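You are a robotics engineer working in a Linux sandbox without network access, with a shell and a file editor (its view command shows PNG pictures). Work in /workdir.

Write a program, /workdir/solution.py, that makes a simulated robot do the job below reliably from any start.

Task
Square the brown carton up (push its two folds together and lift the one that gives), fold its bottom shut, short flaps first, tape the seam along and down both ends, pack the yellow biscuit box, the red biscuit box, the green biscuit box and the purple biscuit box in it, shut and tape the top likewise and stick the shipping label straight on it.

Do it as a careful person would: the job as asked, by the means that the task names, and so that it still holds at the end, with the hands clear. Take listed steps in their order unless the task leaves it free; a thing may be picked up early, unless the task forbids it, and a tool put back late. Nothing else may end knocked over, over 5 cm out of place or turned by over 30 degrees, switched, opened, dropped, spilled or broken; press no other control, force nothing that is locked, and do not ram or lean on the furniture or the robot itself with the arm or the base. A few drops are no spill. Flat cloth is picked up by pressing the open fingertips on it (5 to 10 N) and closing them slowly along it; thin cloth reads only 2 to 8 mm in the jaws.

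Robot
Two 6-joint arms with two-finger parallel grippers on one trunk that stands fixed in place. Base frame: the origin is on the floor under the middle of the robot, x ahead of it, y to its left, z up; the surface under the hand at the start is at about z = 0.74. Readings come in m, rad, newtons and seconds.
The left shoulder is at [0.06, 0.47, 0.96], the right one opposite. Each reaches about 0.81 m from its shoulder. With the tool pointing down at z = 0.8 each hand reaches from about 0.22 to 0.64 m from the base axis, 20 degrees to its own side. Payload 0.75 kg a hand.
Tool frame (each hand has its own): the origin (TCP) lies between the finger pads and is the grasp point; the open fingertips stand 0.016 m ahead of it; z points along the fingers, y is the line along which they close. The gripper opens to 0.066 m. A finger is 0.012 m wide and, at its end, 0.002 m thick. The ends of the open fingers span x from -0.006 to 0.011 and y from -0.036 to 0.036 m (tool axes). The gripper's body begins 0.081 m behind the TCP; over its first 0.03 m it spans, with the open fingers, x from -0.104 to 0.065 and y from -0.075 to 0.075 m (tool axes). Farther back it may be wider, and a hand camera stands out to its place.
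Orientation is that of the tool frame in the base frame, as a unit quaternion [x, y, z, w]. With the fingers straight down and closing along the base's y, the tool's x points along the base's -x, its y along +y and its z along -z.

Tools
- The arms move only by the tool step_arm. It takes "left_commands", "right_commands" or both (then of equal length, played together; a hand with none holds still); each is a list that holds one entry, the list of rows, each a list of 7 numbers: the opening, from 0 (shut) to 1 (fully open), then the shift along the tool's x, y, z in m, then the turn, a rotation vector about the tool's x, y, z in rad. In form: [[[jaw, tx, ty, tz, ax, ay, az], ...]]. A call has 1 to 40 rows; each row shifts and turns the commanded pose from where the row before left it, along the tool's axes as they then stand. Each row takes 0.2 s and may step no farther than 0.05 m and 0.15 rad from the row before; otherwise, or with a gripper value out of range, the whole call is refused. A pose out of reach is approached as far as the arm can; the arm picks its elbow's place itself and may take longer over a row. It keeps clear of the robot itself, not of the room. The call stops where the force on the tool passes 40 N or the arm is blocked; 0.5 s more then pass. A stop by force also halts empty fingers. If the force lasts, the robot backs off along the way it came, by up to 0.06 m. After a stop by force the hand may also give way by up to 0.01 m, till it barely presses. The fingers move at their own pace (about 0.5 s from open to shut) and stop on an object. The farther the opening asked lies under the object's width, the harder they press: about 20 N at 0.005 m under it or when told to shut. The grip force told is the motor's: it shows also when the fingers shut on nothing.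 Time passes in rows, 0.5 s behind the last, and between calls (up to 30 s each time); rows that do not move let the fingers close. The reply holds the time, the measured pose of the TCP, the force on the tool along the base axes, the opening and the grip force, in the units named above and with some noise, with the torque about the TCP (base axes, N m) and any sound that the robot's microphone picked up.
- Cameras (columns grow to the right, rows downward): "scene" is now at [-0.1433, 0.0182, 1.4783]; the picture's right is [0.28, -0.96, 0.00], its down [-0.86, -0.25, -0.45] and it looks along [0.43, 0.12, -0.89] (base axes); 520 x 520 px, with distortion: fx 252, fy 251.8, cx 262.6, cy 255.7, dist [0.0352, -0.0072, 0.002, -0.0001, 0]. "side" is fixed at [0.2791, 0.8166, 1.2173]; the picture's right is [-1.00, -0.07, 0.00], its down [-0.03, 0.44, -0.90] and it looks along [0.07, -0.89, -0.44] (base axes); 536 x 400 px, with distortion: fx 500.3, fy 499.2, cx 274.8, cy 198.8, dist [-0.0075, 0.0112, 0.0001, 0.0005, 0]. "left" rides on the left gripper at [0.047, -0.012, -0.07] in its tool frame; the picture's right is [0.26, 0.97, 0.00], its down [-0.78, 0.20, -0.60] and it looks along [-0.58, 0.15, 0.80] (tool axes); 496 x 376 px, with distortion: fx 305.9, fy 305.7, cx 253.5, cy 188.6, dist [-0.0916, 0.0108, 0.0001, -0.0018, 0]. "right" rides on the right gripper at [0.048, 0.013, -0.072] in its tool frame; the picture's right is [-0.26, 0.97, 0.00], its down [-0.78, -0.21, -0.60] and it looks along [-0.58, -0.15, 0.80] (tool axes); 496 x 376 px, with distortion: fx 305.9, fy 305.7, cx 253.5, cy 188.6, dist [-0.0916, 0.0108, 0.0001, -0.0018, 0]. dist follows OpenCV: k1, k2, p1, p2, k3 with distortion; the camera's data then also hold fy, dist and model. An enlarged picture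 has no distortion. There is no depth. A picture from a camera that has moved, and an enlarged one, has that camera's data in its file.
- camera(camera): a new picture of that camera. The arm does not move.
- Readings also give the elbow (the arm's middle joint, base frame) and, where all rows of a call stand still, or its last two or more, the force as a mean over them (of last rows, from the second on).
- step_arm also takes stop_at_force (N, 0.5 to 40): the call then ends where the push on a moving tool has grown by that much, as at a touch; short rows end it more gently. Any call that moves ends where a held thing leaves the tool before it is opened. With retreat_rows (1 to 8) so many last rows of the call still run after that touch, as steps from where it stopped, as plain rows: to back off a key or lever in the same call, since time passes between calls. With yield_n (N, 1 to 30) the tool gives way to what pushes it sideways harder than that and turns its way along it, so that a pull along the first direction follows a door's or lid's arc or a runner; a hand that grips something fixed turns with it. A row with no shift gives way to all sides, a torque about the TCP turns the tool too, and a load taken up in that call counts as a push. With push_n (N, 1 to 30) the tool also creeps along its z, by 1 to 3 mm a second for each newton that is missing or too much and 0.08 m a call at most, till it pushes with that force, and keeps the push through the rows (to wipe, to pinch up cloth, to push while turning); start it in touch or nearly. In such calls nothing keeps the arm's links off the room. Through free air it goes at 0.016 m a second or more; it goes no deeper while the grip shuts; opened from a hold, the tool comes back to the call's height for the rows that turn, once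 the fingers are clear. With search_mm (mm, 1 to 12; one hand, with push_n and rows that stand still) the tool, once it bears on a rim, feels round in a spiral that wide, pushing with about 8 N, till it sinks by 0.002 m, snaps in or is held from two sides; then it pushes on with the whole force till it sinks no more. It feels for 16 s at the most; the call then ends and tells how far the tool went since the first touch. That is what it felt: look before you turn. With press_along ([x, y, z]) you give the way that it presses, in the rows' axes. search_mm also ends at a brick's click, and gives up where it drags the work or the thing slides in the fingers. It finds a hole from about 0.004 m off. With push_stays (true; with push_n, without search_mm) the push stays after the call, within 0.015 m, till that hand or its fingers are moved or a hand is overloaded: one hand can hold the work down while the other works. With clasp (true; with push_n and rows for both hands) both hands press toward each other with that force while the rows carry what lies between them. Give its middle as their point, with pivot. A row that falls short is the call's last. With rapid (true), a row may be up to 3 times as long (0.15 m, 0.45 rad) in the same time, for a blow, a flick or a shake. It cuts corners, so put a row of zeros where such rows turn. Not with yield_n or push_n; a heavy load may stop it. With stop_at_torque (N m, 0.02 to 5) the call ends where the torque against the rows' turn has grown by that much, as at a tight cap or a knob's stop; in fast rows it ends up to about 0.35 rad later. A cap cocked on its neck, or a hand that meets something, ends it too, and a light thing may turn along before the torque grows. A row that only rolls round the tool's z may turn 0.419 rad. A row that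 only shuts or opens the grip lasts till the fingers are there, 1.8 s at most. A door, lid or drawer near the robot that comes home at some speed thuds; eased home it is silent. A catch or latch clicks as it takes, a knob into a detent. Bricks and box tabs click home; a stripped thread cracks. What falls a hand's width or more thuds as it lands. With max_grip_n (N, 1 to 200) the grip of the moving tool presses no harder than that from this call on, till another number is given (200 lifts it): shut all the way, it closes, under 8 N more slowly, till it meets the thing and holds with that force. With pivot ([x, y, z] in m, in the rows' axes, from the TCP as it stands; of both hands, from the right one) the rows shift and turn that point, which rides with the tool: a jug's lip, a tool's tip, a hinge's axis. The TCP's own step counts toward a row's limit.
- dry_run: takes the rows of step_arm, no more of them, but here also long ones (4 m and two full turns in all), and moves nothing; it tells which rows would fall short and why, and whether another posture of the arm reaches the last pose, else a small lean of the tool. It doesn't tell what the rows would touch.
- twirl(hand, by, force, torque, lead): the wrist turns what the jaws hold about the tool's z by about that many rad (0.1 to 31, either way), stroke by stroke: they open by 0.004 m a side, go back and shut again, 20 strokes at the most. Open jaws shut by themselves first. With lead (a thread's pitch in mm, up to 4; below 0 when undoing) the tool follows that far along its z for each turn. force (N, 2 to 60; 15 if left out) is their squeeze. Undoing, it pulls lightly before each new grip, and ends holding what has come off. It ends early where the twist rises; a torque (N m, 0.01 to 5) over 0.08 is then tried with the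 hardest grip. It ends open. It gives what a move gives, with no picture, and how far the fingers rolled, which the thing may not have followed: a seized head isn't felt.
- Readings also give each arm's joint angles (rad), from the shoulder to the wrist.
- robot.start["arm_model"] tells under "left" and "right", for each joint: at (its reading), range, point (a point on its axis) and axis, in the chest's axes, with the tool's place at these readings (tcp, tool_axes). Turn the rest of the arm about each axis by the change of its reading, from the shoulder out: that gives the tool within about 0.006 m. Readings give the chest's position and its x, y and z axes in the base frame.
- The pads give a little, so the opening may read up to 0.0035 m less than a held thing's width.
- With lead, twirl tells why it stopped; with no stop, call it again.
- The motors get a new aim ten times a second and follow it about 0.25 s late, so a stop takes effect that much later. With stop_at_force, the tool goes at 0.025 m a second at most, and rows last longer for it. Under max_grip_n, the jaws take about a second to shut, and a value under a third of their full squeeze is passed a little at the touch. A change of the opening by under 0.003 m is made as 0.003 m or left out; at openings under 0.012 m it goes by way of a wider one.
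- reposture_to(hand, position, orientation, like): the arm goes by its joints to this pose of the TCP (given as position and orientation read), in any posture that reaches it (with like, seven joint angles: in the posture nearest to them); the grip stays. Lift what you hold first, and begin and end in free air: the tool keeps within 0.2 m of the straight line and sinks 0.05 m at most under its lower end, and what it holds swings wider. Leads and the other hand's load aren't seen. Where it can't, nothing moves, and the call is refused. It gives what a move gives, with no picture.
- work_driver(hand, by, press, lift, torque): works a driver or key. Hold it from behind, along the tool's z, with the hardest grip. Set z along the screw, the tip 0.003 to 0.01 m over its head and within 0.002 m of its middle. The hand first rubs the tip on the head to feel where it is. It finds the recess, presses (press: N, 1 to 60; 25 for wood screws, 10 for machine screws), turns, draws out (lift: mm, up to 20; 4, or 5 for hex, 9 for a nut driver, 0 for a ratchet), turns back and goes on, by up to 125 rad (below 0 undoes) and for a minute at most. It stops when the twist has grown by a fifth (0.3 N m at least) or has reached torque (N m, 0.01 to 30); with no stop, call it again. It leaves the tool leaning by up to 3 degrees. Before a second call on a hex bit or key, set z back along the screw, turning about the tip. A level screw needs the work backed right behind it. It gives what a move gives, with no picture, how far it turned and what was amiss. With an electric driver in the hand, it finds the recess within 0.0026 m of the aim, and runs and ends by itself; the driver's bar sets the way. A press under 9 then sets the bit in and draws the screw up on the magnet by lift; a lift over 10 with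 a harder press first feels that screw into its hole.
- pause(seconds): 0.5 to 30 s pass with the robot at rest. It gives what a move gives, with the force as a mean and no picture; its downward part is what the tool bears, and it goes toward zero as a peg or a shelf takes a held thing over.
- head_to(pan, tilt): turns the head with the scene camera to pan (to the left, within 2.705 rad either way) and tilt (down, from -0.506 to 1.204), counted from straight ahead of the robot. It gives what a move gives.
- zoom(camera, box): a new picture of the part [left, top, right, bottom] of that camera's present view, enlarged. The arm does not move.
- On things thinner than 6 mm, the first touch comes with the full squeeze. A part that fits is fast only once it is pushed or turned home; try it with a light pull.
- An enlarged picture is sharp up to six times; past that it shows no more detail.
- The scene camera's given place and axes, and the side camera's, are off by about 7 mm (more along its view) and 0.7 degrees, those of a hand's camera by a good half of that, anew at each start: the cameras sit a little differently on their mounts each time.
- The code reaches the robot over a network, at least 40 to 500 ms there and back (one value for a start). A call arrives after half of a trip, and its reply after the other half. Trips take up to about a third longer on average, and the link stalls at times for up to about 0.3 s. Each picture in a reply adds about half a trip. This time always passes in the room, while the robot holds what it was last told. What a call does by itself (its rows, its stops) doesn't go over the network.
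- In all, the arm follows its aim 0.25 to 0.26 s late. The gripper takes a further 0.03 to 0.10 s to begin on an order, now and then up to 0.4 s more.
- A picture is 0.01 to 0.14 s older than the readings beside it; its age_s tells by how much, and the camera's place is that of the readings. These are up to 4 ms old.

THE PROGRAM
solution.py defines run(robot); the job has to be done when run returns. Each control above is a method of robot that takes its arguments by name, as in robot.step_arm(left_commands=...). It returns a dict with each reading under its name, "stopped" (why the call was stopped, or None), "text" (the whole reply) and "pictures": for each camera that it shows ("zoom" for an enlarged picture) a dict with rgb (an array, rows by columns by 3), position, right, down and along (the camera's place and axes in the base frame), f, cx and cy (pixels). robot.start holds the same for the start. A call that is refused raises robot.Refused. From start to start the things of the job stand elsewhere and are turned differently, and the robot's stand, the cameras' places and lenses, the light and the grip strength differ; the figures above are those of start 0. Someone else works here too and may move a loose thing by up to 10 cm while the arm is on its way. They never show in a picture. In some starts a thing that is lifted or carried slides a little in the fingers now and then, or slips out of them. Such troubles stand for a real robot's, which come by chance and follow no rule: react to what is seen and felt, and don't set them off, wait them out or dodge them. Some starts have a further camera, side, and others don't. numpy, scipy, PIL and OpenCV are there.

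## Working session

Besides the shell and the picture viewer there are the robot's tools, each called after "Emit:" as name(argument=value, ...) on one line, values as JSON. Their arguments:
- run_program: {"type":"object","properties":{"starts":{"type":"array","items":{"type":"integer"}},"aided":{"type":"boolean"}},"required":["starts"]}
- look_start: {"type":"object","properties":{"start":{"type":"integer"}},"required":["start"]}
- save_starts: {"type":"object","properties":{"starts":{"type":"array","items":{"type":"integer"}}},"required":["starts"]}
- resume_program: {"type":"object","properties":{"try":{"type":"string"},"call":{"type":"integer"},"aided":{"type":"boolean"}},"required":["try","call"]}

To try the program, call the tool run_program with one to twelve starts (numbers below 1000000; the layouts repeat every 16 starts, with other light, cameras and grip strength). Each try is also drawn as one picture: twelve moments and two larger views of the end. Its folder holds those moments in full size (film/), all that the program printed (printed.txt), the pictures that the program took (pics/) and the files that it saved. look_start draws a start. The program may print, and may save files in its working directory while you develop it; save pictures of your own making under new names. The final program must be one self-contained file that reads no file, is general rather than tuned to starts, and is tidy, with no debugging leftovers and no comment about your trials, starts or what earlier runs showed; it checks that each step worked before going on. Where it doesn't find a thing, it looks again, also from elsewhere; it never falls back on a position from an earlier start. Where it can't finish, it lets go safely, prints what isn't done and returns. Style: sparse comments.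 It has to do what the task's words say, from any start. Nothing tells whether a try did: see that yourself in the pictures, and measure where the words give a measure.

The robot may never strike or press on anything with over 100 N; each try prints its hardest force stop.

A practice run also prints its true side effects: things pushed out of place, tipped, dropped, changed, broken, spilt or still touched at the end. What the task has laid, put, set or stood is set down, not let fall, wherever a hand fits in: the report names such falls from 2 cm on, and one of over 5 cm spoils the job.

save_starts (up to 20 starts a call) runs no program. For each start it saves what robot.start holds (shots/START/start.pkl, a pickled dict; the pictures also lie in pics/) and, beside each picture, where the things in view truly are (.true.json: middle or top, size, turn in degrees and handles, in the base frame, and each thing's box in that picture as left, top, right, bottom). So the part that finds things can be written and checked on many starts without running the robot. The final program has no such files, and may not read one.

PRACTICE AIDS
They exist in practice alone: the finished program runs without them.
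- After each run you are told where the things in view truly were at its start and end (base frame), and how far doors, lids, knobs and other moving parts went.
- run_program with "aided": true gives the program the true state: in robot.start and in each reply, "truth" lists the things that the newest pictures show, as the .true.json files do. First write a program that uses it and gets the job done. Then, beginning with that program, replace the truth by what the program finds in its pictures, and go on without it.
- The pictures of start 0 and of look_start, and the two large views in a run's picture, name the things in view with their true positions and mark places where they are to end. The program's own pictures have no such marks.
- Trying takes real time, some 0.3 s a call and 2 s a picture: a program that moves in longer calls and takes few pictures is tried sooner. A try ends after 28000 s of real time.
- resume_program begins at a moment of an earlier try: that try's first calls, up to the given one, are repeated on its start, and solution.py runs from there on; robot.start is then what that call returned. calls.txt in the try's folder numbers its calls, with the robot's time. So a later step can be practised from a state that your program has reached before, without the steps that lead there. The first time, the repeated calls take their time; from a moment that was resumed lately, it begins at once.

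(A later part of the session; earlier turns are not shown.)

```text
truly, at the start (base frame, m): brown carton middle [0.33, 0.002, 0.742], turned -90.0 degrees; yellow biscuit box middle [0.529, 0.051, 0.756], turned -179.0 degrees; brown carton inside top [0.29, 0.002, 0.811], turned -90.0 degrees; red biscuit box middle [0.515, -0.021, 0.756], turned -1.0 degrees; green biscuit box middle [0.515, -0.105, 0.756], turned 1.0 degrees; purple biscuit box middle [0.541, -0.204, 0.756], turned 139.0 degrees; shipping label middle [0.433, 0.2, 0.815], turned -90.0 degrees; brown carton left wall middle [0.33, 0.035, 0.748], turned to 2.0 degrees (shut 90.0, open 0.0); brown carton left top flap middle [0.406, 0.035, 0.748], turned to 0.0 degrees (shut 90.0, open 0.0); brown carton back wall middle [0.33, -0.132, 0.75], turned to 178.0 degrees (shut 90.0, open 0.0); brown carton left bottom flap middle [0.254, 0.035, 0.748], turned to 0.0 degrees (shut 90.0, open 0.0); brown carton right wall middle [0.33, -0.165, 0.744], turned to 2.0 degrees (shut 90.0, open 0.0); brown carton back bottom flap middle [0.25, -0.132, 0.75], turned to 0.0 degrees (shut 90.0, open 0.0); label feeder middle [0.471, 0.2, 0.777], turned -90.0 degrees; brown carton back top flap middle [0.41, -0.132, 0.75], turned to 0.0 degrees (shut 90.0, open 0.0); brown carton front top flap middle [0.41, 0.002, 0.742], turned to 0.0 degrees (shut 90.0, open 0.0)
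truly, at the end (base frame, m): brown carton middle [0.433, 0.006, 0.787], turned -62.0 degrees; yellow biscuit box middle [0.354, 0.041, 0.764], turned -149.0 degrees; brown carton inside top [0.372, -0.027, 0.748], turned -62.0 degrees; red biscuit box middle [0.415, -0.074, 0.764], turned 25.0 degrees; green biscuit box middle [0.387, -0.009, 0.76], turned 28.0 degrees; purple biscuit box middle [0.384, -0.021, 0.793], turned 28.0 degrees; shipping label middle [0.345, -0.042, 0.835], turned -151.0 degrees; cashew cookie middle [0.283, 0.453, 0.759], turned -90.0 degrees; tiffin handle middle [0.32, 0.595, 0.769], turned -90.0 degrees; baked pineapple tart middle [0.341, 0.453, 0.759], turned 51.0 degrees; black thumb nut middle [0.25, 0.563, 0.749], turned -90.0 degrees; baked pineapple tart middle [0.283, 0.395, 0.759], turned 4.0 degrees; chocolate tart middle [0.341, 0.395, 0.759], turned -43.0 degrees; chocolate tart middle [0.399, 0.453, 0.759], turned 4.0 degrees; chocolate tart middle [0.283, 0.337, 0.759], turned -90.0 degrees; chocolate tart middle [0.399, 0.395, 0.759], turned 51.0 degrees
truly, parts that move: brown carton left wall turns from 90 (shut) to 0 (open) degrees: 2 at the start, 2 to 135 on the way, 90.3 at the end; brown carton left top flap turns from 90 (shut) to 0 (open) degrees: 0 at the start, -1.4 to 134.6 on the way, 90 at the end; brown carton back wall turns from 90 (shut) to 0 (open) degrees: 178 at the start, 45 to 178 on the way, 89.7 at the end; brown carton left bottom flap turns from 90 (shut) to 0 (open) degrees: 0 at the start, -1 to 141.9 on the way, 89.7 at the end; brown carton right wall turns from 90 (shut) to 0 (open) degrees: 2 at the start, 2 to 135 on the way, 90.3 at the end; brown carton back bottom flap turns from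 90 (shut) to 0 (open) degrees: 0 at the start, -0.2 to 90.5 on the way, 90 at the end; brown carton back top flap turns from 90 (shut) to 0 (open) degrees: 0 at the start, 0 to 90.4 on the way, 90.3 at the end; brown carton front top flap turns from 90 (shut) to 0 (open) degrees: 0 at the start, -74.1 to 90.4 on the way, 89.9 at the end
Done.

start 53: the program ran to its end; ended at 96 s after 97 calls; force stops 0; side effects: none; picture: runs/111_start53/film.png
truly, at the start (base frame, m): brown carton middle [0.33, -0.098, 0.742], turned -90.0 degrees; yellow biscuit box middle [0.515, -0.037, 0.756], turned 2.0 degrees; brown carton inside top [0.29, -0.098, 0.811], turned -90.0 degrees; red biscuit box middle [0.515, -0.121, 0.756], turned -1.0 degrees; green biscuit box middle [0.515, -0.205, 0.756], turned 1.0 degrees; purple biscuit box middle [0.498, -0.303, 0.756], turned 60.0 degrees; shipping label middle [0.433, 0.1, 0.815], turned -90.0 degrees; brown carton left bottom flap middle [0.254, -0.065, 0.748], turned to 0.0 degrees (shut 90.0, open 0.0); brown carton back wall middle [0.33, -0.232, 0.75], turned to 178.0 degrees (shut 90.0, open 0.0); brown carton left wall middle [0.33, -0.065, 0.748], turned to 2.0 degrees (shut 90.0, open 0.0); brown carton back top flap middle [0.41, -0.232, 0.75], turned to 0.0 degrees (shut 90.0, open 0.0); brown carton back bottom flap middle [0.25, -0.232, 0.75], turned to 0.0 degrees (shut 90.0, open 0.0); label feeder middle [0.471, 0.1, 0.777], turned -90.0 degrees; brown carton front bottom flap middle [0.25, -0.098, 0.742], turned to 0.0 degrees (shut 90.0, open 0.0); brown carton left top flap middle [0.406, -0.065, 0.748], turned to 0.0 degrees (shut 90.0, open 0.0); chocolate tart middle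 [0.283, 0.237, 0.759], turned -90.0 degrees
truly, at the end (base frame, m): brown carton middle [0.33, -0.098, 0.742], turned -90.0 degrees; yellow biscuit box middle [0.515, -0.037, 0.756], turned 2.0 degrees; brown carton inside top [0.29, -0.098, 0.811], turned -90.0 degrees; red biscuit box middle [0.515, -0.121, 0.756], turned -1.0 degrees; green biscuit box middle [0.515, -0.205, 0.756], turned 1.0 degrees; purple biscuit box middle [0.498, -0.303, 0.756], turned 60.0 degrees; shipping label middle [0.433, 0.1, 0.815], turned -90.0 degrees; tiffin handle middle [0.32, 0.495, 0.769], turned -90.0 degrees; black thumb nut middle [0.25, 0.463, 0.749], turned -90.0 degrees; cashew cookie middle [0.283, 0.353, 0.759], turned -90.0 degrees; baked pineapple tart middle [0.341, 0.353, 0.759], turned 51.0 degrees; red tape gun middle [0.383, -0.427, 0.769], turned 0.0 degrees; yellow tiffin tier middle [0.295, 0.65, 0.755], turned 0.0 degrees; tiffin carrier base middle [0.44, 0.5, 0.803], turned -90.0 degrees; chocolate tart middle [0.399, 0.353, 0.759], turned 4.0 degrees; baked pineapple tart middle [0.283, 0.295, 0.759], turned 4.0 degrees
truly, parts that move: brown carton left bottom flap turns from 90 (shut) to 0 (open) degrees: 0 at the start, 0 to 0 on the way, 0 at the end; brown carton back wall turns from 90 (shut) to 0 (open) degrees: 178 at the start, 178 to 178 on the way, 178 at the end; brown carton left wall turns from 90 (shut) to 0 (open) degrees: 2 at the start, 2 to 2 on the way, 2 at the end; brown carton back top flap turns from 90 (shut) to 0 (open) degrees: 0 at the start, 0 to 0 on the way, 0 at the end; brown carton back bottom flap turns from 90 (shut) to 0 (open) degrees: 0 at the start, 0 to 0 on the way, 0 at the end; brown carton front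 bottom flap turns from 90 (shut) to 0 (open) degrees: 0 at the start, 0 to 0 on the way, 0 at the end; brown carton left top flap turns from 90 (shut) to 0 (open) degrees: 0 at the start, 0 to 0 on the way, 0 at the end

start 54: the program ran to its end; ended at 1768 s after 930 calls; force stops 1, the hardest at 40 N; side effects: parcel label is still touched; picture: runs/111_start54/film.png
truly, at the start (base frame, m): brown carton middle [0.367, -0.024, 0.742], turned -114.0 degrees; yellow biscuit box middle [0.523, 0.175, 0.756], turned 85.0 degrees; brown carton inside top [0.331, -0.008, 0.811], turned -114.0 degrees; red biscuit box middle [0.538, 0.074, 0.756], turned -81.0 degrees; green biscuit box middle [0.541, -0.069, 0.756], turned -31.0 degrees; purple biscuit box middle [0.534, -0.194, 0.756], turned -35.0 degrees; shipping label middle [0.345, 0.192, 0.815], turned -82.0 degrees; brown carton back wall middle [0.313, -0.147, 0.75], turned to 178.0 degrees (shut 90.0, open 0.0); brown carton back top flap middle [0.386, -0.179, 0.75], turned to 0.0 degrees (shut 90.0, open 0.0); brown carton back bottom flap middle [0.239, -0.115, 0.75], turned to 0.0 degrees (shut 90.0, open 0.0); brown carton left wall middle [0.38, 0.006, 0.748], turned to 2.0 degrees (shut 90.0, open 0.0); brown carton right bottom flap middle [0.23, -0.146, 0.744], turned to -0.0 degrees (shut 90.0, open 0.0); brown carton front top flap middle [0.44, -0.056, 0.742], turned to 0.0 degrees (shut 90.0, open 0.0); brown carton front bottom flap middle [0.294, 0.009, 0.742], turned to 0.0 degrees (shut 90.0, open 0.0); brown carton left top flap middle [0.45, -0.024, 0.748], turned to 0.0 degrees (shut 90.0, open 0.0); brown carton left bottom flap middle [0.31, 0.037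, 0.748], turned to 0.0 degrees (shut 90.0, open 0.0)
truly, at the end (base frame, m): brown carton middle [0.425, 0.002, 0.787], turned -61.0 degrees; yellow biscuit box middle [0.349, 0.036, 0.764], turned 33.0 degrees; brown carton inside top [0.365, -0.031, 0.748], turned -61.0 degrees; red biscuit box middle [0.374, -0.024, 0.793], turned 28.0 degrees; green biscuit box middle [0.41, -0.078, 0.764], turned 23.0 degrees; purple biscuit box middle [0.38, -0.02, 0.76], turned -151.0 degrees; shipping label middle [0.267, 0.46, 1.016], turned -1.0 degrees; cashew cookie middle [0.283, 0.453, 0.759], turned -90.0 degrees; tiffin handle middle [0.32, 0.595, 0.769], turned -90.0 degrees; baked pineapple tart middle [0.341, 0.453, 0.759], turned 51.0 degrees; black thumb nut middle [0.25, 0.563, 0.749], turned -90.0 degrees; baked pineapple tart middle [0.283, 0.395, 0.759], turned 4.0 degrees; chocolate tart middle [0.341, 0.395, 0.759], turned -43.0 degrees; chocolate tart middle [0.399, 0.453, 0.759], turned 4.0 degrees; chocolate tart middle [0.283, 0.337, 0.759], turned -90.0 degrees; chocolate tart middle [0.399, 0.395, 0.759], turned 51.0 degrees
truly, parts that move: brown carton back wall turns from 90 (shut) to 0 (open) degrees: 178 at the start, 45 to 178 on the way, 90 at the end; brown carton back top flap turns from 90 (shut) to 0 (open) degrees: 0 at the start, -1.5 to 90.4 on the way, 90.3 at the end; brown carton back bottom flap turns from 90 (shut) to 0 (open) degrees: 0 at the start, -0.4 to 90.4 on the way, 90.1 at the end; brown carton left wall turns from 90 (shut) to 0 (open) degrees: 2 at the start, 2 to 135 on the way, 90 at the end; brown carton right bottom flap turns from 90 (shut) to 0 (open) degrees: -0 at the start, -0.2 to 141.6 on the way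, 89.7 at the end; brown carton front top flap turns from 90 (shut) to 0 (open) degrees: 0 at the start, -74.4 to 90.4 on the way, 90.1 at the end; brown carton front bottom flap turns from 90 (shut) to 0 (open) degrees: 0 at the start, -1.1 to 90.4 on the way, 90.1 at the end; brown carton left top flap turns from 90 (shut) to 0 (open) degrees: 0 at the start, -0.6 to 134.6 on the way, 90 at the end

start 55: the program ran to its end; ended at 1880 s after 1001 calls; force stops 0; side effects: none; picture: runs/111_start55/film.png
truly, at the start (base frame, m): brown carton middle [0.325, -0.01, 0.742], turned -97.0 degrees; yellow biscuit box middle [0.514, 0.019, 0.756], turned 14.0 degrees; brown carton inside top [0.286, -0.005, 0.811], turned -97.0 degrees; red biscuit box middle [0.551, -0.077, 0.756], turned 19.0 degrees; green biscuit box middle [0.513, -0.158, 0.756], turned 5.0 degrees; purple biscuit box middle [0.552, -0.249, 0.756], turned -69.0 degrees; shipping label middle [0.49, 0.141, 0.815], turned -67.0 degrees; brown carton left wall middle [0.329, 0.022, 0.748], turned to 2.0 degrees (shut 90.0, open 0.0); brown carton left bottom flap middle [0.253, 0.031, 0.748], turned to 0.0 degrees (shut 90.0, open 0.0); brown carton back wall middle [0.309, -0.144, 0.75], turned to 178.0 degrees (shut 90.0, open 0.0); brown carton left top flap middle [0.404, 0.013, 0.748], turned to 0.0 degrees (shut 90.0, open 0.0); brown carton back top flap middle [0.388, -0.154, 0.75], turned to 0.0 degrees (shut 90.0, open 0.0); cashew cookie middle [0.341, 0.287, 0.759], turned 4.0 degrees; chocolate tart middle [0.283, 0.287, 0.759], turned -90.0 degrees; brown carton back bottom flap middle [0.229, -0.135, 0.75], turned to 0.0 degrees (shut 90.0, open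 0.0); label feeder middle [0.525, 0.156, 0.777], turned -67.0 degrees
truly, at the end (base frame, m): brown carton middle [0.432, 0.003, 0.787], turned -62.0 degrees; yellow biscuit box middle [0.418, -0.077, 0.764], turned 24.0 degrees; brown carton inside top [0.371, -0.029, 0.748], turned -62.0 degrees; red biscuit box middle [0.363, 0.039, 0.764], turned 30.0 degrees; green biscuit box middle [0.39, -0.015, 0.76], turned 27.0 degrees; purple biscuit box middle [0.385, -0.027, 0.793], turned -152.0 degrees; shipping label middle [0.345, -0.045, 0.835], turned -152.0 degrees; tiffin handle middle [0.32, 0.545, 0.769], turned -90.0 degrees; black thumb nut middle [0.25, 0.513, 0.749], turned -90.0 degrees; cashew cookie middle [0.283, 0.403, 0.759], turned -90.0 degrees; baked pineapple tart middle [0.341, 0.403, 0.759], turned 51.0 degrees; baked pineapple tart middle [0.283, 0.345, 0.759], turned 4.0 degrees; chocolate tart middle [0.399, 0.403, 0.759], turned 4.0 degrees; chocolate tart middle [0.341, 0.345, 0.759], turned -43.0 degrees; red tape gun middle [0.391, -0.395, 0.769], turned -1.0 degrees; chocolate tart middle [0.399, 0.345, 0.759], turned 51.0 degrees
truly, parts that move: brown carton left wall turns from 90 (shut) to 0 (open) degrees: 2 at the start, 2 to 135 on the way, 90 at the end; brown carton left bottom flap turns from 90 (shut) to 0 (open) degrees: 0 at the start, 0 to 142.5 on the way, 89.7 at the end; brown carton back wall turns from 90 (shut) to 0 (open) degrees: 178 at the start, 45 to 178 on the way, 90 at the end; brown carton left top flap turns from 90 (shut) to 0 (open) degrees: 0 at the start, 0 to 134.6 on the way, 90 at the end; brown carton back top flap turns from 90 (shut) to 0 (open) degrees: 0 at the start, -0.5 to 90.5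 on the way, 90.4 at the end; brown carton back bottom flap turns from 90 (shut) to 0 (open) degrees: 0 at the start, 0 to 90.4 on the way, 90 at the end; brown carton front top flap turns from 90 (shut) to 0 (open) degrees: 0 at the start, -72.9 to 90.5 on the way, 89.5 at the end; brown carton front bottom flap turns from 90 (shut) to 0 (open) degrees: 0 at the start, -0.8 to 90.4 on the way, 90 at the end
Done.

start 56: the program ran to its end; ended at 1613 s after 925 calls; force stops 0; side effects: none; picture: runs/111_start56/film.png
truly, at the start (base frame, m): brown carton middle [0.3, 0.022, 0.742], turned -78.0 degrees; yellow biscuit box middle [0.351, 0.206, 0.756], turned 88.0 degrees; brown carton inside top [0.261, 0.013, 0.811], turned -78.0 degrees; red biscuit box middle [0.521, 0.059, 0.756], turned 8.0 degrees; green biscuit box middle [0.512, -0.09, 0.756], turned 178.0 degrees; purple biscuit box middle [0.556, -0.197, 0.756], turned -39.0 degrees; shipping label middle [0.478, 0.17, 0.815], turned -79.0 degrees; brown carton left top flap middle [0.368, 0.069, 0.748], turned to 0.0 degrees (shut 90.0, open 0.0); brown carton left wall middle [0.293, 0.053, 0.748], turned to 2.0 degrees (shut 90.0, open 0.0); brown carton front top flap middle [0.378, 0.038, 0.742], turned to 0.0 degrees (shut 90.0, open 0.0); brown carton left bottom flap middle [0.219, 0.038, 0.748], turned to 0.0 degrees (shut 90.0, open 0.0); brown carton back bottom flap middle [0.249, -0.127, 0.75], turned to 0.0 degrees (shut 90.0, open 0.0); brown carton back wall middle [0.328, -0.111, 0.75], turned to 178.0 degrees (shut 90.0, open 0.0); label feeder middle [0.515, 0.178, 0.777], turned -79.0 degrees; cashew cookie middle [0.341, 0.337, 0.759], turned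 4.0 degrees; chocolate tart middle [0.283, 0.337, 0.759], turned -90.0 degrees
truly, at the end (base frame, m): brown carton middle [0.433, 0.003, 0.787], turned -62.0 degrees; yellow biscuit box middle [0.356, 0.041, 0.764], turned 31.0 degrees; brown carton inside top [0.372, -0.029, 0.748], turned -62.0 degrees; red biscuit box middle [0.414, -0.072, 0.764], turned 14.0 degrees; green biscuit box middle [0.384, -0.013, 0.76], turned -153.0 degrees; purple biscuit box middle [0.387, -0.02, 0.793], turned -153.0 degrees; shipping label middle [0.343, -0.043, 0.835], turned -152.0 degrees; tiffin handle middle [0.32, 0.595, 0.769], turned -90.0 degrees; cashew cookie middle [0.283, 0.453, 0.759], turned -90.0 degrees; black thumb nut middle [0.25, 0.563, 0.749], turned -90.0 degrees; baked pineapple tart middle [0.341, 0.453, 0.759], turned 51.0 degrees; baked pineapple tart middle [0.283, 0.395, 0.759], turned 4.0 degrees; chocolate tart middle [0.341, 0.395, 0.759], turned -43.0 degrees; chocolate tart middle [0.399, 0.453, 0.759], turned 4.0 degrees; chocolate tart middle [0.283, 0.337, 0.759], turned -90.0 degrees; chocolate tart middle [0.399, 0.395, 0.759], turned 51.0 degrees
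truly, parts that move: brown carton left top flap turns from 90 (shut) to 0 (open) degrees: 0 at the start, -0.9 to 134.6 on the way, 90 at the end; brown carton left wall turns from 90 (shut) to 0 (open) degrees: 2 at the start, 2 to 135 on the way, 90.6 at the end; brown carton front top flap turns from 90 (shut) to 0 (open) degrees: 0 at the start, -73.2 to 90.4 on the way, 90 at the end; brown carton left bottom flap turns from 90 (shut) to 0 (open) degrees: 0 at the start, -0.7 to 142.2 on the way, 89.7 at the end; brown carton back bottom flap turns from 90 (shut) to 0 (open) degrees: 0 at the start, 0 to 90.5 on the way, 90 at the end; brown carton back wall turns from 90 (shut) to 0 (open) degrees: 178 at the start, 45 to 178 on the way, 89.4 at the end; brown carton front bottom flap turns from 90 (shut) to 0 (open) degrees: 0 at the start, -1.7 to 90.5 on the way, 90 at the end; brown carton back top flap turns from 90 (shut) to 0 (open) degrees: 0 at the start, -0.8 to 90.4 on the way, 90.3 at the end
Done.

start 58: the program ran to its end; ended at 1771 s after 1046 calls; force stops 0; side effects: none; picture: runs/111_start58/film.png
truly, at the start (base frame, m): brown carton middle [0.335, -0.001, 0.742], turned -83.0 degrees; yellow biscuit box middle [0.562, 0.095, 0.756], turned 179.0 degrees; brown carton inside top [0.295, -0.005, 0.811], turned -83.0 degrees; red biscuit box middle [0.645, 0.204, 0.756], turned 90.0 degrees; green biscuit box middle [0.542, -0.033, 0.756], turned 80.0 degrees; purple biscuit box middle [0.574, -0.139, 0.756], turned 3.0 degrees; shipping label middle [0.47, 0.246, 0.815], turned -92.0 degrees; brown carton back wall middle [0.35, -0.135, 0.75], turned to 178.0 degrees (shut 90.0, open 0.0); brown carton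 back bottom flap middle [0.271, -0.144, 0.75], turned to 0.0 degrees (shut 90.0, open 0.0); brown carton back top flap middle [0.43, -0.126, 0.75], turned to 0.0 degrees (shut 90.0, open 0.0); brown carton right wall middle [0.354, -0.167, 0.744], turned to 2.0 degrees (shut 90.0, open 0.0); brown carton left wall middle [0.331, 0.032, 0.748], turned to 2.0 degrees (shut 90.0, open 0.0); brown carton front bottom flap middle [0.255, -0.01, 0.742], turned to 0.0 degrees (shut 90.0, open 0.0); brown carton front top flap middle [0.414, 0.008, 0.742], turned to 0.0 degrees (shut 90.0, open 0.0); brown carton right bottom flap middle [0.278, -0.176, 0.744], turned to -0.0 degrees (shut 90.0, open 0.0); brown carton left bottom flap middle [0.255, 0.023, 0.748], turned to 0.0 degrees (shut 90.0, open 0.0)
truly, at the end (base frame, m): brown carton middle [0.434, 0.004, 0.787], turned -64.0 degrees; yellow biscuit box middle [0.352, 0.042, 0.764], turned -155.0 degrees; brown carton inside top [0.371, -0.026, 0.748], turned -64.0 degrees; red biscuit box middle [0.384, -0.013, 0.76], turned -159.0 degrees; green biscuit box middle [0.416, -0.072, 0.764], turned 20.0 degrees; purple biscuit box middle [0.387, -0.018, 0.793], turned 25.0 degrees; shipping label middle [0.343, -0.04, 0.835], turned -153.0 degrees; cashew cookie middle [0.333, 0.503, 0.759], turned -90.0 degrees; baked pineapple tart middle [0.333, 0.445, 0.759], turned 4.0 degrees; baked pineapple tart middle [0.391, 0.503, 0.759], turned 51.0 degrees; chocolate tart middle [0.333, 0.387, 0.759], turned -90.0 degrees; chocolate tart middle [0.391, 0.445, 0.759], turned -43.0 degrees; black thumb nut middle [0.3, 0.613, 0.749], turned -90.0 degrees; tiffin handle middle [0.37, 0.645, 0.769], turned -90.0 degrees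; cashew cookie middle [0.391, 0.387, 0.759], turned 4.0 degrees; chocolate tart middle [0.449, 0.503, 0.759], turned 4.0 degrees
truly, parts that move: brown carton back wall turns from 90 (shut) to 0 (open) degrees: 178 at the start, 45 to 178 on the way, 89.4 at the end; brown carton back bottom flap turns from 90 (shut) to 0 (open) degrees: 0 at the start, -0.2 to 90.6 on the way, 90 at the end; brown carton back top flap turns from 90 (shut) to 0 (open) degrees: 0 at the start, 0 to 90.4 on the way, 90.4 at the end; brown carton right wall turns from 90 (shut) to 0 (open) degrees: 2 at the start, 2 to 135 on the way, 90.6 at the end; brown carton left wall turns from 90 (shut) to 0 (open) degrees: 2 at the start, 2 to 135 on the way, 90.6 at the end; brown carton front bottom flap turns from 90 (shut) to 0 (open) degrees: 0 at the start, -1.1 to 90.6 on the way, 90 at the end; brown carton front top flap turns from 90 (shut) to 0 (open) degrees: 0 at the start, -73.5 to 90.4 on the way, 89.9 at the end; brown carton right bottom flap turns from 90 (shut) to 0 (open) degrees: -0 at the start, -0.3 to 141.6 on the way, 89.7 at the end
Done.

start 59: the program ran to its end; ended at 1996 s after 1009 calls; force stops 0; side effects: none; picture: runs/111_start59/film.png
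truly, at the start (base frame, m): brown carton middle [0.316, -0.116, 0.742], turned -103.0 degrees; yellow biscuit box middle [0.323, 0.062, 0.756], turned -27.0 degrees; brown carton inside top [0.278, -0.107, 0.811], turned -103.0 degrees; red biscuit box middle [0.526, -0.102, 0.756], turned -23.0 degrees; green biscuit box middle [0.531, -0.201, 0.756], turned -23.0 degrees; purple biscuit box middle [0.452, -0.306, 0.756], turned 47.0 degrees; shipping label middle [0.483, 0.101, 0.815], turned -83.0 degrees; red tape gun middle [0.353, -0.439, 0.769], turned 1.0 degrees; brown carton back top flap middle [0.363, -0.266, 0.75], turned to 0.0 degrees (shut 90.0, open 0.0); brown carton back wall middle [0.285, -0.247, 0.75], turned to 178.0 degrees (shut 90.0, open 0.0); brown carton left wall middle [0.324, -0.084, 0.748], turned to 2.0 degrees (shut 90.0, open 0.0); label feeder middle [0.521, 0.105, 0.777], turned -83.0 degrees; brown carton left bottom flap middle [0.249, -0.067, 0.748], turned to 0.0 degrees (shut 90.0, open 0.0); brown carton left top flap middle [0.398, -0.102, 0.748], turned to 0.0 degrees (shut 90.0, open 0.0); brown carton back bottom flap middle [0.207, -0.229, 0.75], turned to 0.0 degrees (shut 90.0, open 0.0); cashew cookie middle [0.341, 0.237, 0.759], turned 4.0 degrees
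truly, at the end (base frame, m): brown carton middle [0.431, 0.002, 0.787], turned -61.0 degrees; yellow biscuit box middle [0.417, -0.07, 0.764], turned -155.0 degrees; brown carton inside top [0.37, -0.032, 0.748], turned -61.0 degrees; red biscuit box middle [0.385, -0.018, 0.76], turned 28.0 degrees; green biscuit box middle [0.36, 0.035, 0.764], turned -151.0 degrees; purple biscuit box middle [0.39, -0.021, 0.793], turned 28.0 degrees; shipping label middle [0.399, -0.015, 0.835], turned -152.0 degrees; tiffin handle middle [0.32, 0.495, 0.769], turned -90.0 degrees; black thumb nut middle [0.25, 0.463, 0.749], turned -90.0 degrees; red tape gun middle [0.359, -0.437, 0.769], turned -14.0 degrees; cashew cookie middle [0.283, 0.353, 0.759], turned -90.0 degrees; baked pineapple tart middle [0.341, 0.353, 0.759], turned 51.0 degrees; yellow tiffin tier middle [0.295, 0.65, 0.755], turned 0.0 degrees; tiffin carrier base middle [0.44, 0.5, 0.803], turned -90.0 degrees; chocolate tart middle [0.399, 0.353, 0.759], turned 4.0 degrees; baked pineapple tart middle [0.283, 0.295, 0.759], turned 4.0 degrees
truly, parts that move: brown carton back top flap turns from 90 (shut) to 0 (open) degrees: 0 at the start, -1.1 to 90.4 on the way, 90.1 at the end; brown carton back wall turns from 90 (shut) to 0 (open) degrees: 178 at the start, 45 to 178 on the way, 90 at the end; brown carton left wall turns from 90 (shut) to 0 (open) degrees: 2 at the start, 2 to 135 on the way, 90 at the end; brown carton left bottom flap turns from 90 (shut) to 0 (open) degrees: 0 at the start, -1.1 to 142.2 on the way, 89.7 at the end; brown carton left top flap turns from 90 (shut) to 0 (open) degrees: 0 at the start, -0.7 to 134.5 on the way, 89.8 at the end; brown carton back bottom flap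 turns from 90 (shut) to 0 (open) degrees: 0 at the start, -0.2 to 90.4 on the way, 90 at the end; brown carton front top flap turns from 90 (shut) to 0 (open) degrees: 0 at the start, -75.1 to 90.4 on the way, 89.7 at the end; brown carton front bottom flap turns from 90 (shut) to 0 (open) degrees: 0 at the start, -1.1 to 90.5 on the way, 90 at the end
Done.

start 61: the program ran to its end; ended at 1729 s after 843 calls; force stops 0; side effects: none; picture: runs/111_start61/film.png
truly, at the start (base frame, m): brown carton middle [0.386, -0.029, 0.742], turned -95.0 degrees; yellow biscuit box middle [0.396, 0.13, 0.756], turned -12.0 degrees; brown carton inside top [0.347, -0.025, 0.811], turned -95.0 degrees; red biscuit box middle [0.569, -0.09, 0.756], turned -87.0 degrees; green biscuit box middle [0.568, -0.182, 0.756], turned -11.0 degrees; purple biscuit box middle [0.569, -0.263, 0.756], turned -7.0 degrees; shipping label middle [0.521, 0.156, 0.815], turned -126.0 degrees; brown carton left bottom flap middle [0.313, 0.01, 0.748], turned to 0.0 degrees (shut 90.0, open 0.0); chocolate tart middle [0.333, 0.287, 0.759], turned -90.0 degrees; cashew cookie middle [0.391, 0.287, 0.759], turned 4.0 degrees; brown carton left wall middle [0.389, 0.004, 0.748], turned to 2.0 degrees (shut 90.0, open 0.0); brown carton front bottom flap middle [0.306, -0.022, 0.742], turned to 0.0 degrees (shut 90.0, open 0.0); cashew cookie middle [0.449, 0.287, 0.759], turned 51.0 degrees; label feeder middle [0.551, 0.134, 0.777], turned -126.0 degrees; baked pineapple tart middle [0.333, 0.345, 0.759], turned 4.0 degrees; brown carton left top flap middle [0.465, -0.002, 0.748], turned to 0.0 degrees (shut 90.0, open 0.0)
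truly, at the end (base frame, m): brown carton middle [0.429, 0.002, 0.787], turned -62.0 degrees; yellow biscuit box middle [0.415, -0.069, 0.764], turned -165.0 degrees; brown carton inside top [0.368, -0.03, 0.748], turned -62.0 degrees; red biscuit box middle [0.38, -0.014, 0.76], turned -153.0 degrees; green biscuit box middle [0.35, 0.039, 0.764], turned 31.0 degrees; purple biscuit box middle [0.381, -0.02, 0.795], turned 27.0 degrees; shipping label middle [0.338, -0.045, 0.835], turned -152.0 degrees; tiffin handle middle [0.37, 0.545, 0.769], turned -90.0 degrees; black thumb nut middle [0.3, 0.513, 0.749], turned -90.0 degrees; cashew cookie middle [0.333, 0.403, 0.759], turned -90.0 degrees; baked pineapple tart middle [0.391, 0.403, 0.759], turned 51.0 degrees; baked pineapple tart middle [0.333, 0.345, 0.759], turned 4.0 degrees; chocolate tart middle [0.391, 0.345, 0.759], turned -43.0 degrees; chocolate tart middle [0.449, 0.403, 0.759], turned 4.0 degrees; chocolate tart middle [0.333, 0.287, 0.759], turned -90.0 degrees; red tape gun middle [0.429, -0.376, 0.769], turned -5.0 degrees
truly, parts that move: brown carton left bottom flap turns from 90 (shut) to 0 (open) degrees: 0 at the start, -0.7 to 142.8 on the way, 89.7 at the end; brown carton left wall turns from 90 (shut) to 0 (open) degrees: 2 at the start, 2 to 135 on the way, 90.4 at the end; brown carton front bottom flap turns from 90 (shut) to 0 (open) degrees: 0 at the start, -1.2 to 90.4 on the way, 90 at the end; brown carton left top flap turns from 90 (shut) to 0 (open) degrees: 0 at the start, -0.4 to 134.6 on the way, 90 at the end; brown carton back wall turns from 90 (shut) to 0 (open) degrees: 178 at the start, 45 to 178 on the way, 89.6 at the end; brown carton right wall turns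 from 90 (shut) to 0 (open) degrees: 2 at the start, 2 to 135 on the way, 90.4 at the end; brown carton back bottom flap turns from 90 (shut) to 0 (open) degrees: 0 at the start, 0 to 90.4 on the way, 90 at the end; brown carton right bottom flap turns from 90 (shut) to 0 (open) degrees: -0 at the start, -0 to 140.7 on the way, 89.7 at the end
Done.

start 63: the program ran to its end; ended at 1540 s after 878 calls; force stops 0; side effects: none; picture: runs/111_start63/film.png
truly, at the start (base frame, m): brown carton middle [0.287, 0.097, 0.742], turned -64.0 degrees; yellow biscuit box middle [0.284, 0.282, 0.756], turned -77.0 degrees; brown carton inside top [0.251, 0.08, 0.811], turned -64.0 degrees; red biscuit box middle [0.523, 0.06, 0.756], turned 114.0 degrees; green biscuit box middle [0.538, -0.086, 0.756], turned 123.0 degrees; purple biscuit box middle [0.477, 0.183, 0.756], turned 13.0 degrees; shipping label middle [0.493, 0.319, 0.815], turned -92.0 degrees; brown carton back wall middle [0.345, -0.024, 0.75], turned to 178.0 degrees (shut 90.0, open 0.0); brown carton back bottom flap middle [0.273, -0.059, 0.75], turned to 0.0 degrees (shut 90.0, open 0.0); brown carton back top flap middle [0.417, 0.01, 0.75], turned to 0.0 degrees (shut 90.0, open 0.0); cashew cookie middle [0.399, 0.437, 0.759], turned 51.0 degrees; cashew cookie middle [0.341, 0.437, 0.759], turned 4.0 degrees; baked pineapple tart middle [0.457, 0.437, 0.759], turned -43.0 degrees; red tape gun middle [0.375, -0.229, 0.769], turned 1.0 degrees; chocolate tart middle [0.399, 0.495, 0.759], turned 51.0 degrees; label feeder middle [0.531, 0.318, 0.777], turned -92.0 degrees
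truly, at the end (base frame, m): brown carton middle [0.431, 0.001, 0.787], turned -63.0 degrees; yellow biscuit box middle [0.39, -0.012, 0.76], turned -152.0 degrees; brown carton inside top [0.369, -0.03, 0.748], turned -63.0 degrees; red biscuit box middle [0.386, -0.023, 0.793], turned -152.0 degrees; green biscuit box middle [0.41, -0.075, 0.764], turned 24.0 degrees; purple biscuit box middle [0.356, 0.042, 0.764], turned 33.0 degrees; shipping label middle [0.346, -0.047, 0.835], turned -153.0 degrees; baked pineapple tart middle [0.283, 0.495, 0.759], turned 4.0 degrees; chocolate tart middle [0.283, 0.437, 0.759], turned -90.0 degrees; cashew cookie middle [0.283, 0.553, 0.759], turned -90.0 degrees; chocolate tart middle [0.341, 0.495, 0.759], turned -43.0 degrees; cashew cookie middle [0.341, 0.437, 0.759], turned 4.0 degrees; baked pineapple tart middle [0.341, 0.553, 0.759], turned 51.0 degrees; chocolate tart middle [0.399, 0.495, 0.759], turned 51.0 degrees; tart board middle [0.37, 0.495, 0.744], turned -90.0 degrees; cashew cookie middle [0.399, 0.437, 0.759], turned 51.0 degrees
truly, parts that move: brown carton back wall turns from 90 (shut) to 0 (open) degrees: 178 at the start, 45 to 178 on the way, 89.8 at the end; brown carton back bottom flap turns from 90 (shut) to 0 (open) degrees: 0 at the start, 0 to 90.4 on the way, 90 at the end; brown carton back top flap turns from 90 (shut) to 0 (open) degrees: 0 at the start, -0.4 to 90.4 on the way, 90.3 at the end; brown carton left top flap turns from 90 (shut) to 0 (open) degrees: 0 at the start, -0.8 to 134.6 on the way, 90 at the end; brown carton front top flap turns from 90 (shut) to 0 (open) degrees: 0 at the start, -73.6 to 90.4 on the way, 90.2 at the end; brown carton left wall turns from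 90 (shut) to 0 (open) degrees: 2 at the start, 2 to 135 on the way, 90.2 at the end; brown carton left bottom flap turns from 90 (shut) to 0 (open) degrees: 0 at the start, -1.2 to 141.7 on the way, 89.7 at the end; brown carton front bottom flap turns from 90 (shut) to 0 (open) degrees: 0 at the start, -0.4 to 90.4 on the way, 90 at the end
Done.
```

```bash
cd /workdir; cat runs/111_start53/log.txt | tail -30; echo; tail -30 runs/111_start54/log.txt
```

```text
## step 0 finding the things try 0 call 0 t=0 real=0
  12 see gun [0.421 -0.417 -0.413] 0.72 err [1 -0] -0
  14 see feeder [0.432 0.0996 -0.147] 0.64 true [0.433, 0.1, 0.815] -90.0 0
  18 see red [0.26 -0.516 90 0] 0.00 err [-255 -395] -89
  18 see red [0.328 0.312 90 0] 0.00 err [-187 433] -89
!! TROUBLE 18 the red was not found ['prepare', 'survey', 'biscuit', 'find']
## step 0 finding the things try 1 call 28 t=32 real=48
  37 see gun [0.421 -0.417 -0.424] 0.72 err [1 -0] -0
  38 see feeder [0.432 0.0996 -0.15] 0.64 true [0.433, 0.1, 0.815] -90.0 0
  41 see red [0.26 -0.516 90 0] 0.00 err [-255 -395] -89
  41 see red [0.328 0.308 90 0] 0.00 err [-187 429] -89
!! TROUBLE 41 the red was not found ['prepare', 'survey', 'biscuit', 'find']
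## step 0 finding the things try 2 call 51 t=53 real=70
  60 see gun [0.421 -0.417 -0.416] 0.72 err [1 -1] -0
  61 see feeder [0.432 0.0996 -0.141] 0.64 true [0.433, 0.1, 0.815] -90.0 0
  64 see red [0.26 -0.516 90 0] 0.00 err [-255 -395] -89
  64 see red [0.328 0.332 90 0] 0.00 err [-187 453] -89
!! TROUBLE 64 the red was not found ['prepare', 'survey', 'biscuit', 'find']
## step 0 finding the things try 3 call 74 t=74 real=91
  83 see gun [0.421 -0.417 -0.422] 0.72 err [1 -0] -0
  84 see feeder [0.432 0.0996 -0.143] 0.64 true [0.433, 0.1, 0.815] -90.0 0
  87 see red [0.26 -0.516 90 0] 0.00 err [-255 -395] -89
  87 see red [0.328 0.332 90 0] 0.00 err [-187 453] -89
!! TROUBLE 87 the red was not found ['prepare', 'survey', 'biscuit', 'find']
## step 0 finding the things try 4 call 97 t=96 real=113
!! CRASH SystemError('stop') [('carry_out', 2336), ('job_note', 2452)]

  rated stick 0.64 [42 -60]
!! 842 step_arm stopped in row 1 (left hand): the force on the tool passed its limit at 40 N (the readings are from  
!! TROUBLE 842 stopped in row 1 (left hand): the force on the tool passed its limit at 40 N (the readings are from after the  ['stick_label', 'stick', 'peel']
?? 848 ["left hand out of reach, approached as far as the arm can: row 4 (row 4: the arm can't take that pose from this posture; short by 0.008 m and 0.0 rad)"]
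## step 11 sticking the label on try 1 call 852 t=1626 real=1590
  853 see carton [0.365 -0.0309 28.9 89.8 90 90 89.9 90] 0.74 ?
  856 see feeder [0.355 0.194 8.26] 0.29 true [0.244, 0.491, 1.026] -19.0 92
  858 see feeder [0.683 0.411 0.301] 0.17 true [0.245, 0.494, 1.027] -24.0 91
  858 see feeder [0.777 0.493 19.6] 0.25 true [0.245, 0.494, 1.027] -24.0 91
  863 see feeder [0.632 0.0353 -31.9] 0.30 true [0.317, 0.303, 0.928] -100.0 76
  868 see feeder [0.607 -0.136 -36.7] 0.28 true [0.253, 0.468, 1.022] -20.0 91
!! TROUBLE 868 the feeder was not found ['stick_label', 'label', 'find']
## step 11 sticking the label on try 2 call 878 t=1674 real=1625
  879 see carton [0.365 -0.0307 28.9 90 90 90 90 90] 0.73 ?
  882 see feeder [0.355 0.194 8.21] 0.29 true [0.259, 0.467, 1.019] -17.0 91
  884 see feeder [0.683 0.411 0.283] 0.17 true [0.259, 0.467, 1.019] -17.0 91
  884 see feeder [0.778 0.493 19.6] 0.25 true [0.259, 0.467, 1.019] -17.0 91
  889 see feeder [0.632 0.0342 -31.9] 0.30 true [0.315, 0.295, 0.924] -103.0 76
  894 see feeder [0.611 -0.139 -36.6] 0.25 true [0.259, 0.462, 1.019] 0.0 90
!! TROUBLE 894 the feeder was not found ['stick_label', 'label', 'find']
## step 11 sticking the label on try 3 call 904 t=1721 real=1659
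  905 see carton [0.365 -0.0309 28.8 89.6 90 90 89.8 90] 0.75 ?
  908 see feeder [0.355 0.194 8.24] 0.29 true [0.263, 0.461, 1.016] -2.0 92
  910 see feeder [0.683 0.411 0.35] 0.17 true [0.263, 0.463, 1.016] -5.0 90
  910 see feeder [0.778 0.493 19.5] 0.24 true [0.263, 0.463, 1.016] -5.0 90
  915 see feeder [0.629 0.0365 -32.1] 0.31 true [0.314, 0.291, 0.923] -105.0 76
  920 see feeder [0.615 -0.142 -36.5] 0.24 true [0.264, 0.462, 1.017] -1.0 89
!! TROUBLE 920 the feeder was not found ['stick_label', 'label', 'find']
## step 11 sticking the label on try 4 call 930 t=1768 real=1691
!! CRASH SystemError('stop') [('carry_out', 2336), ('job_note', 2452)]
```

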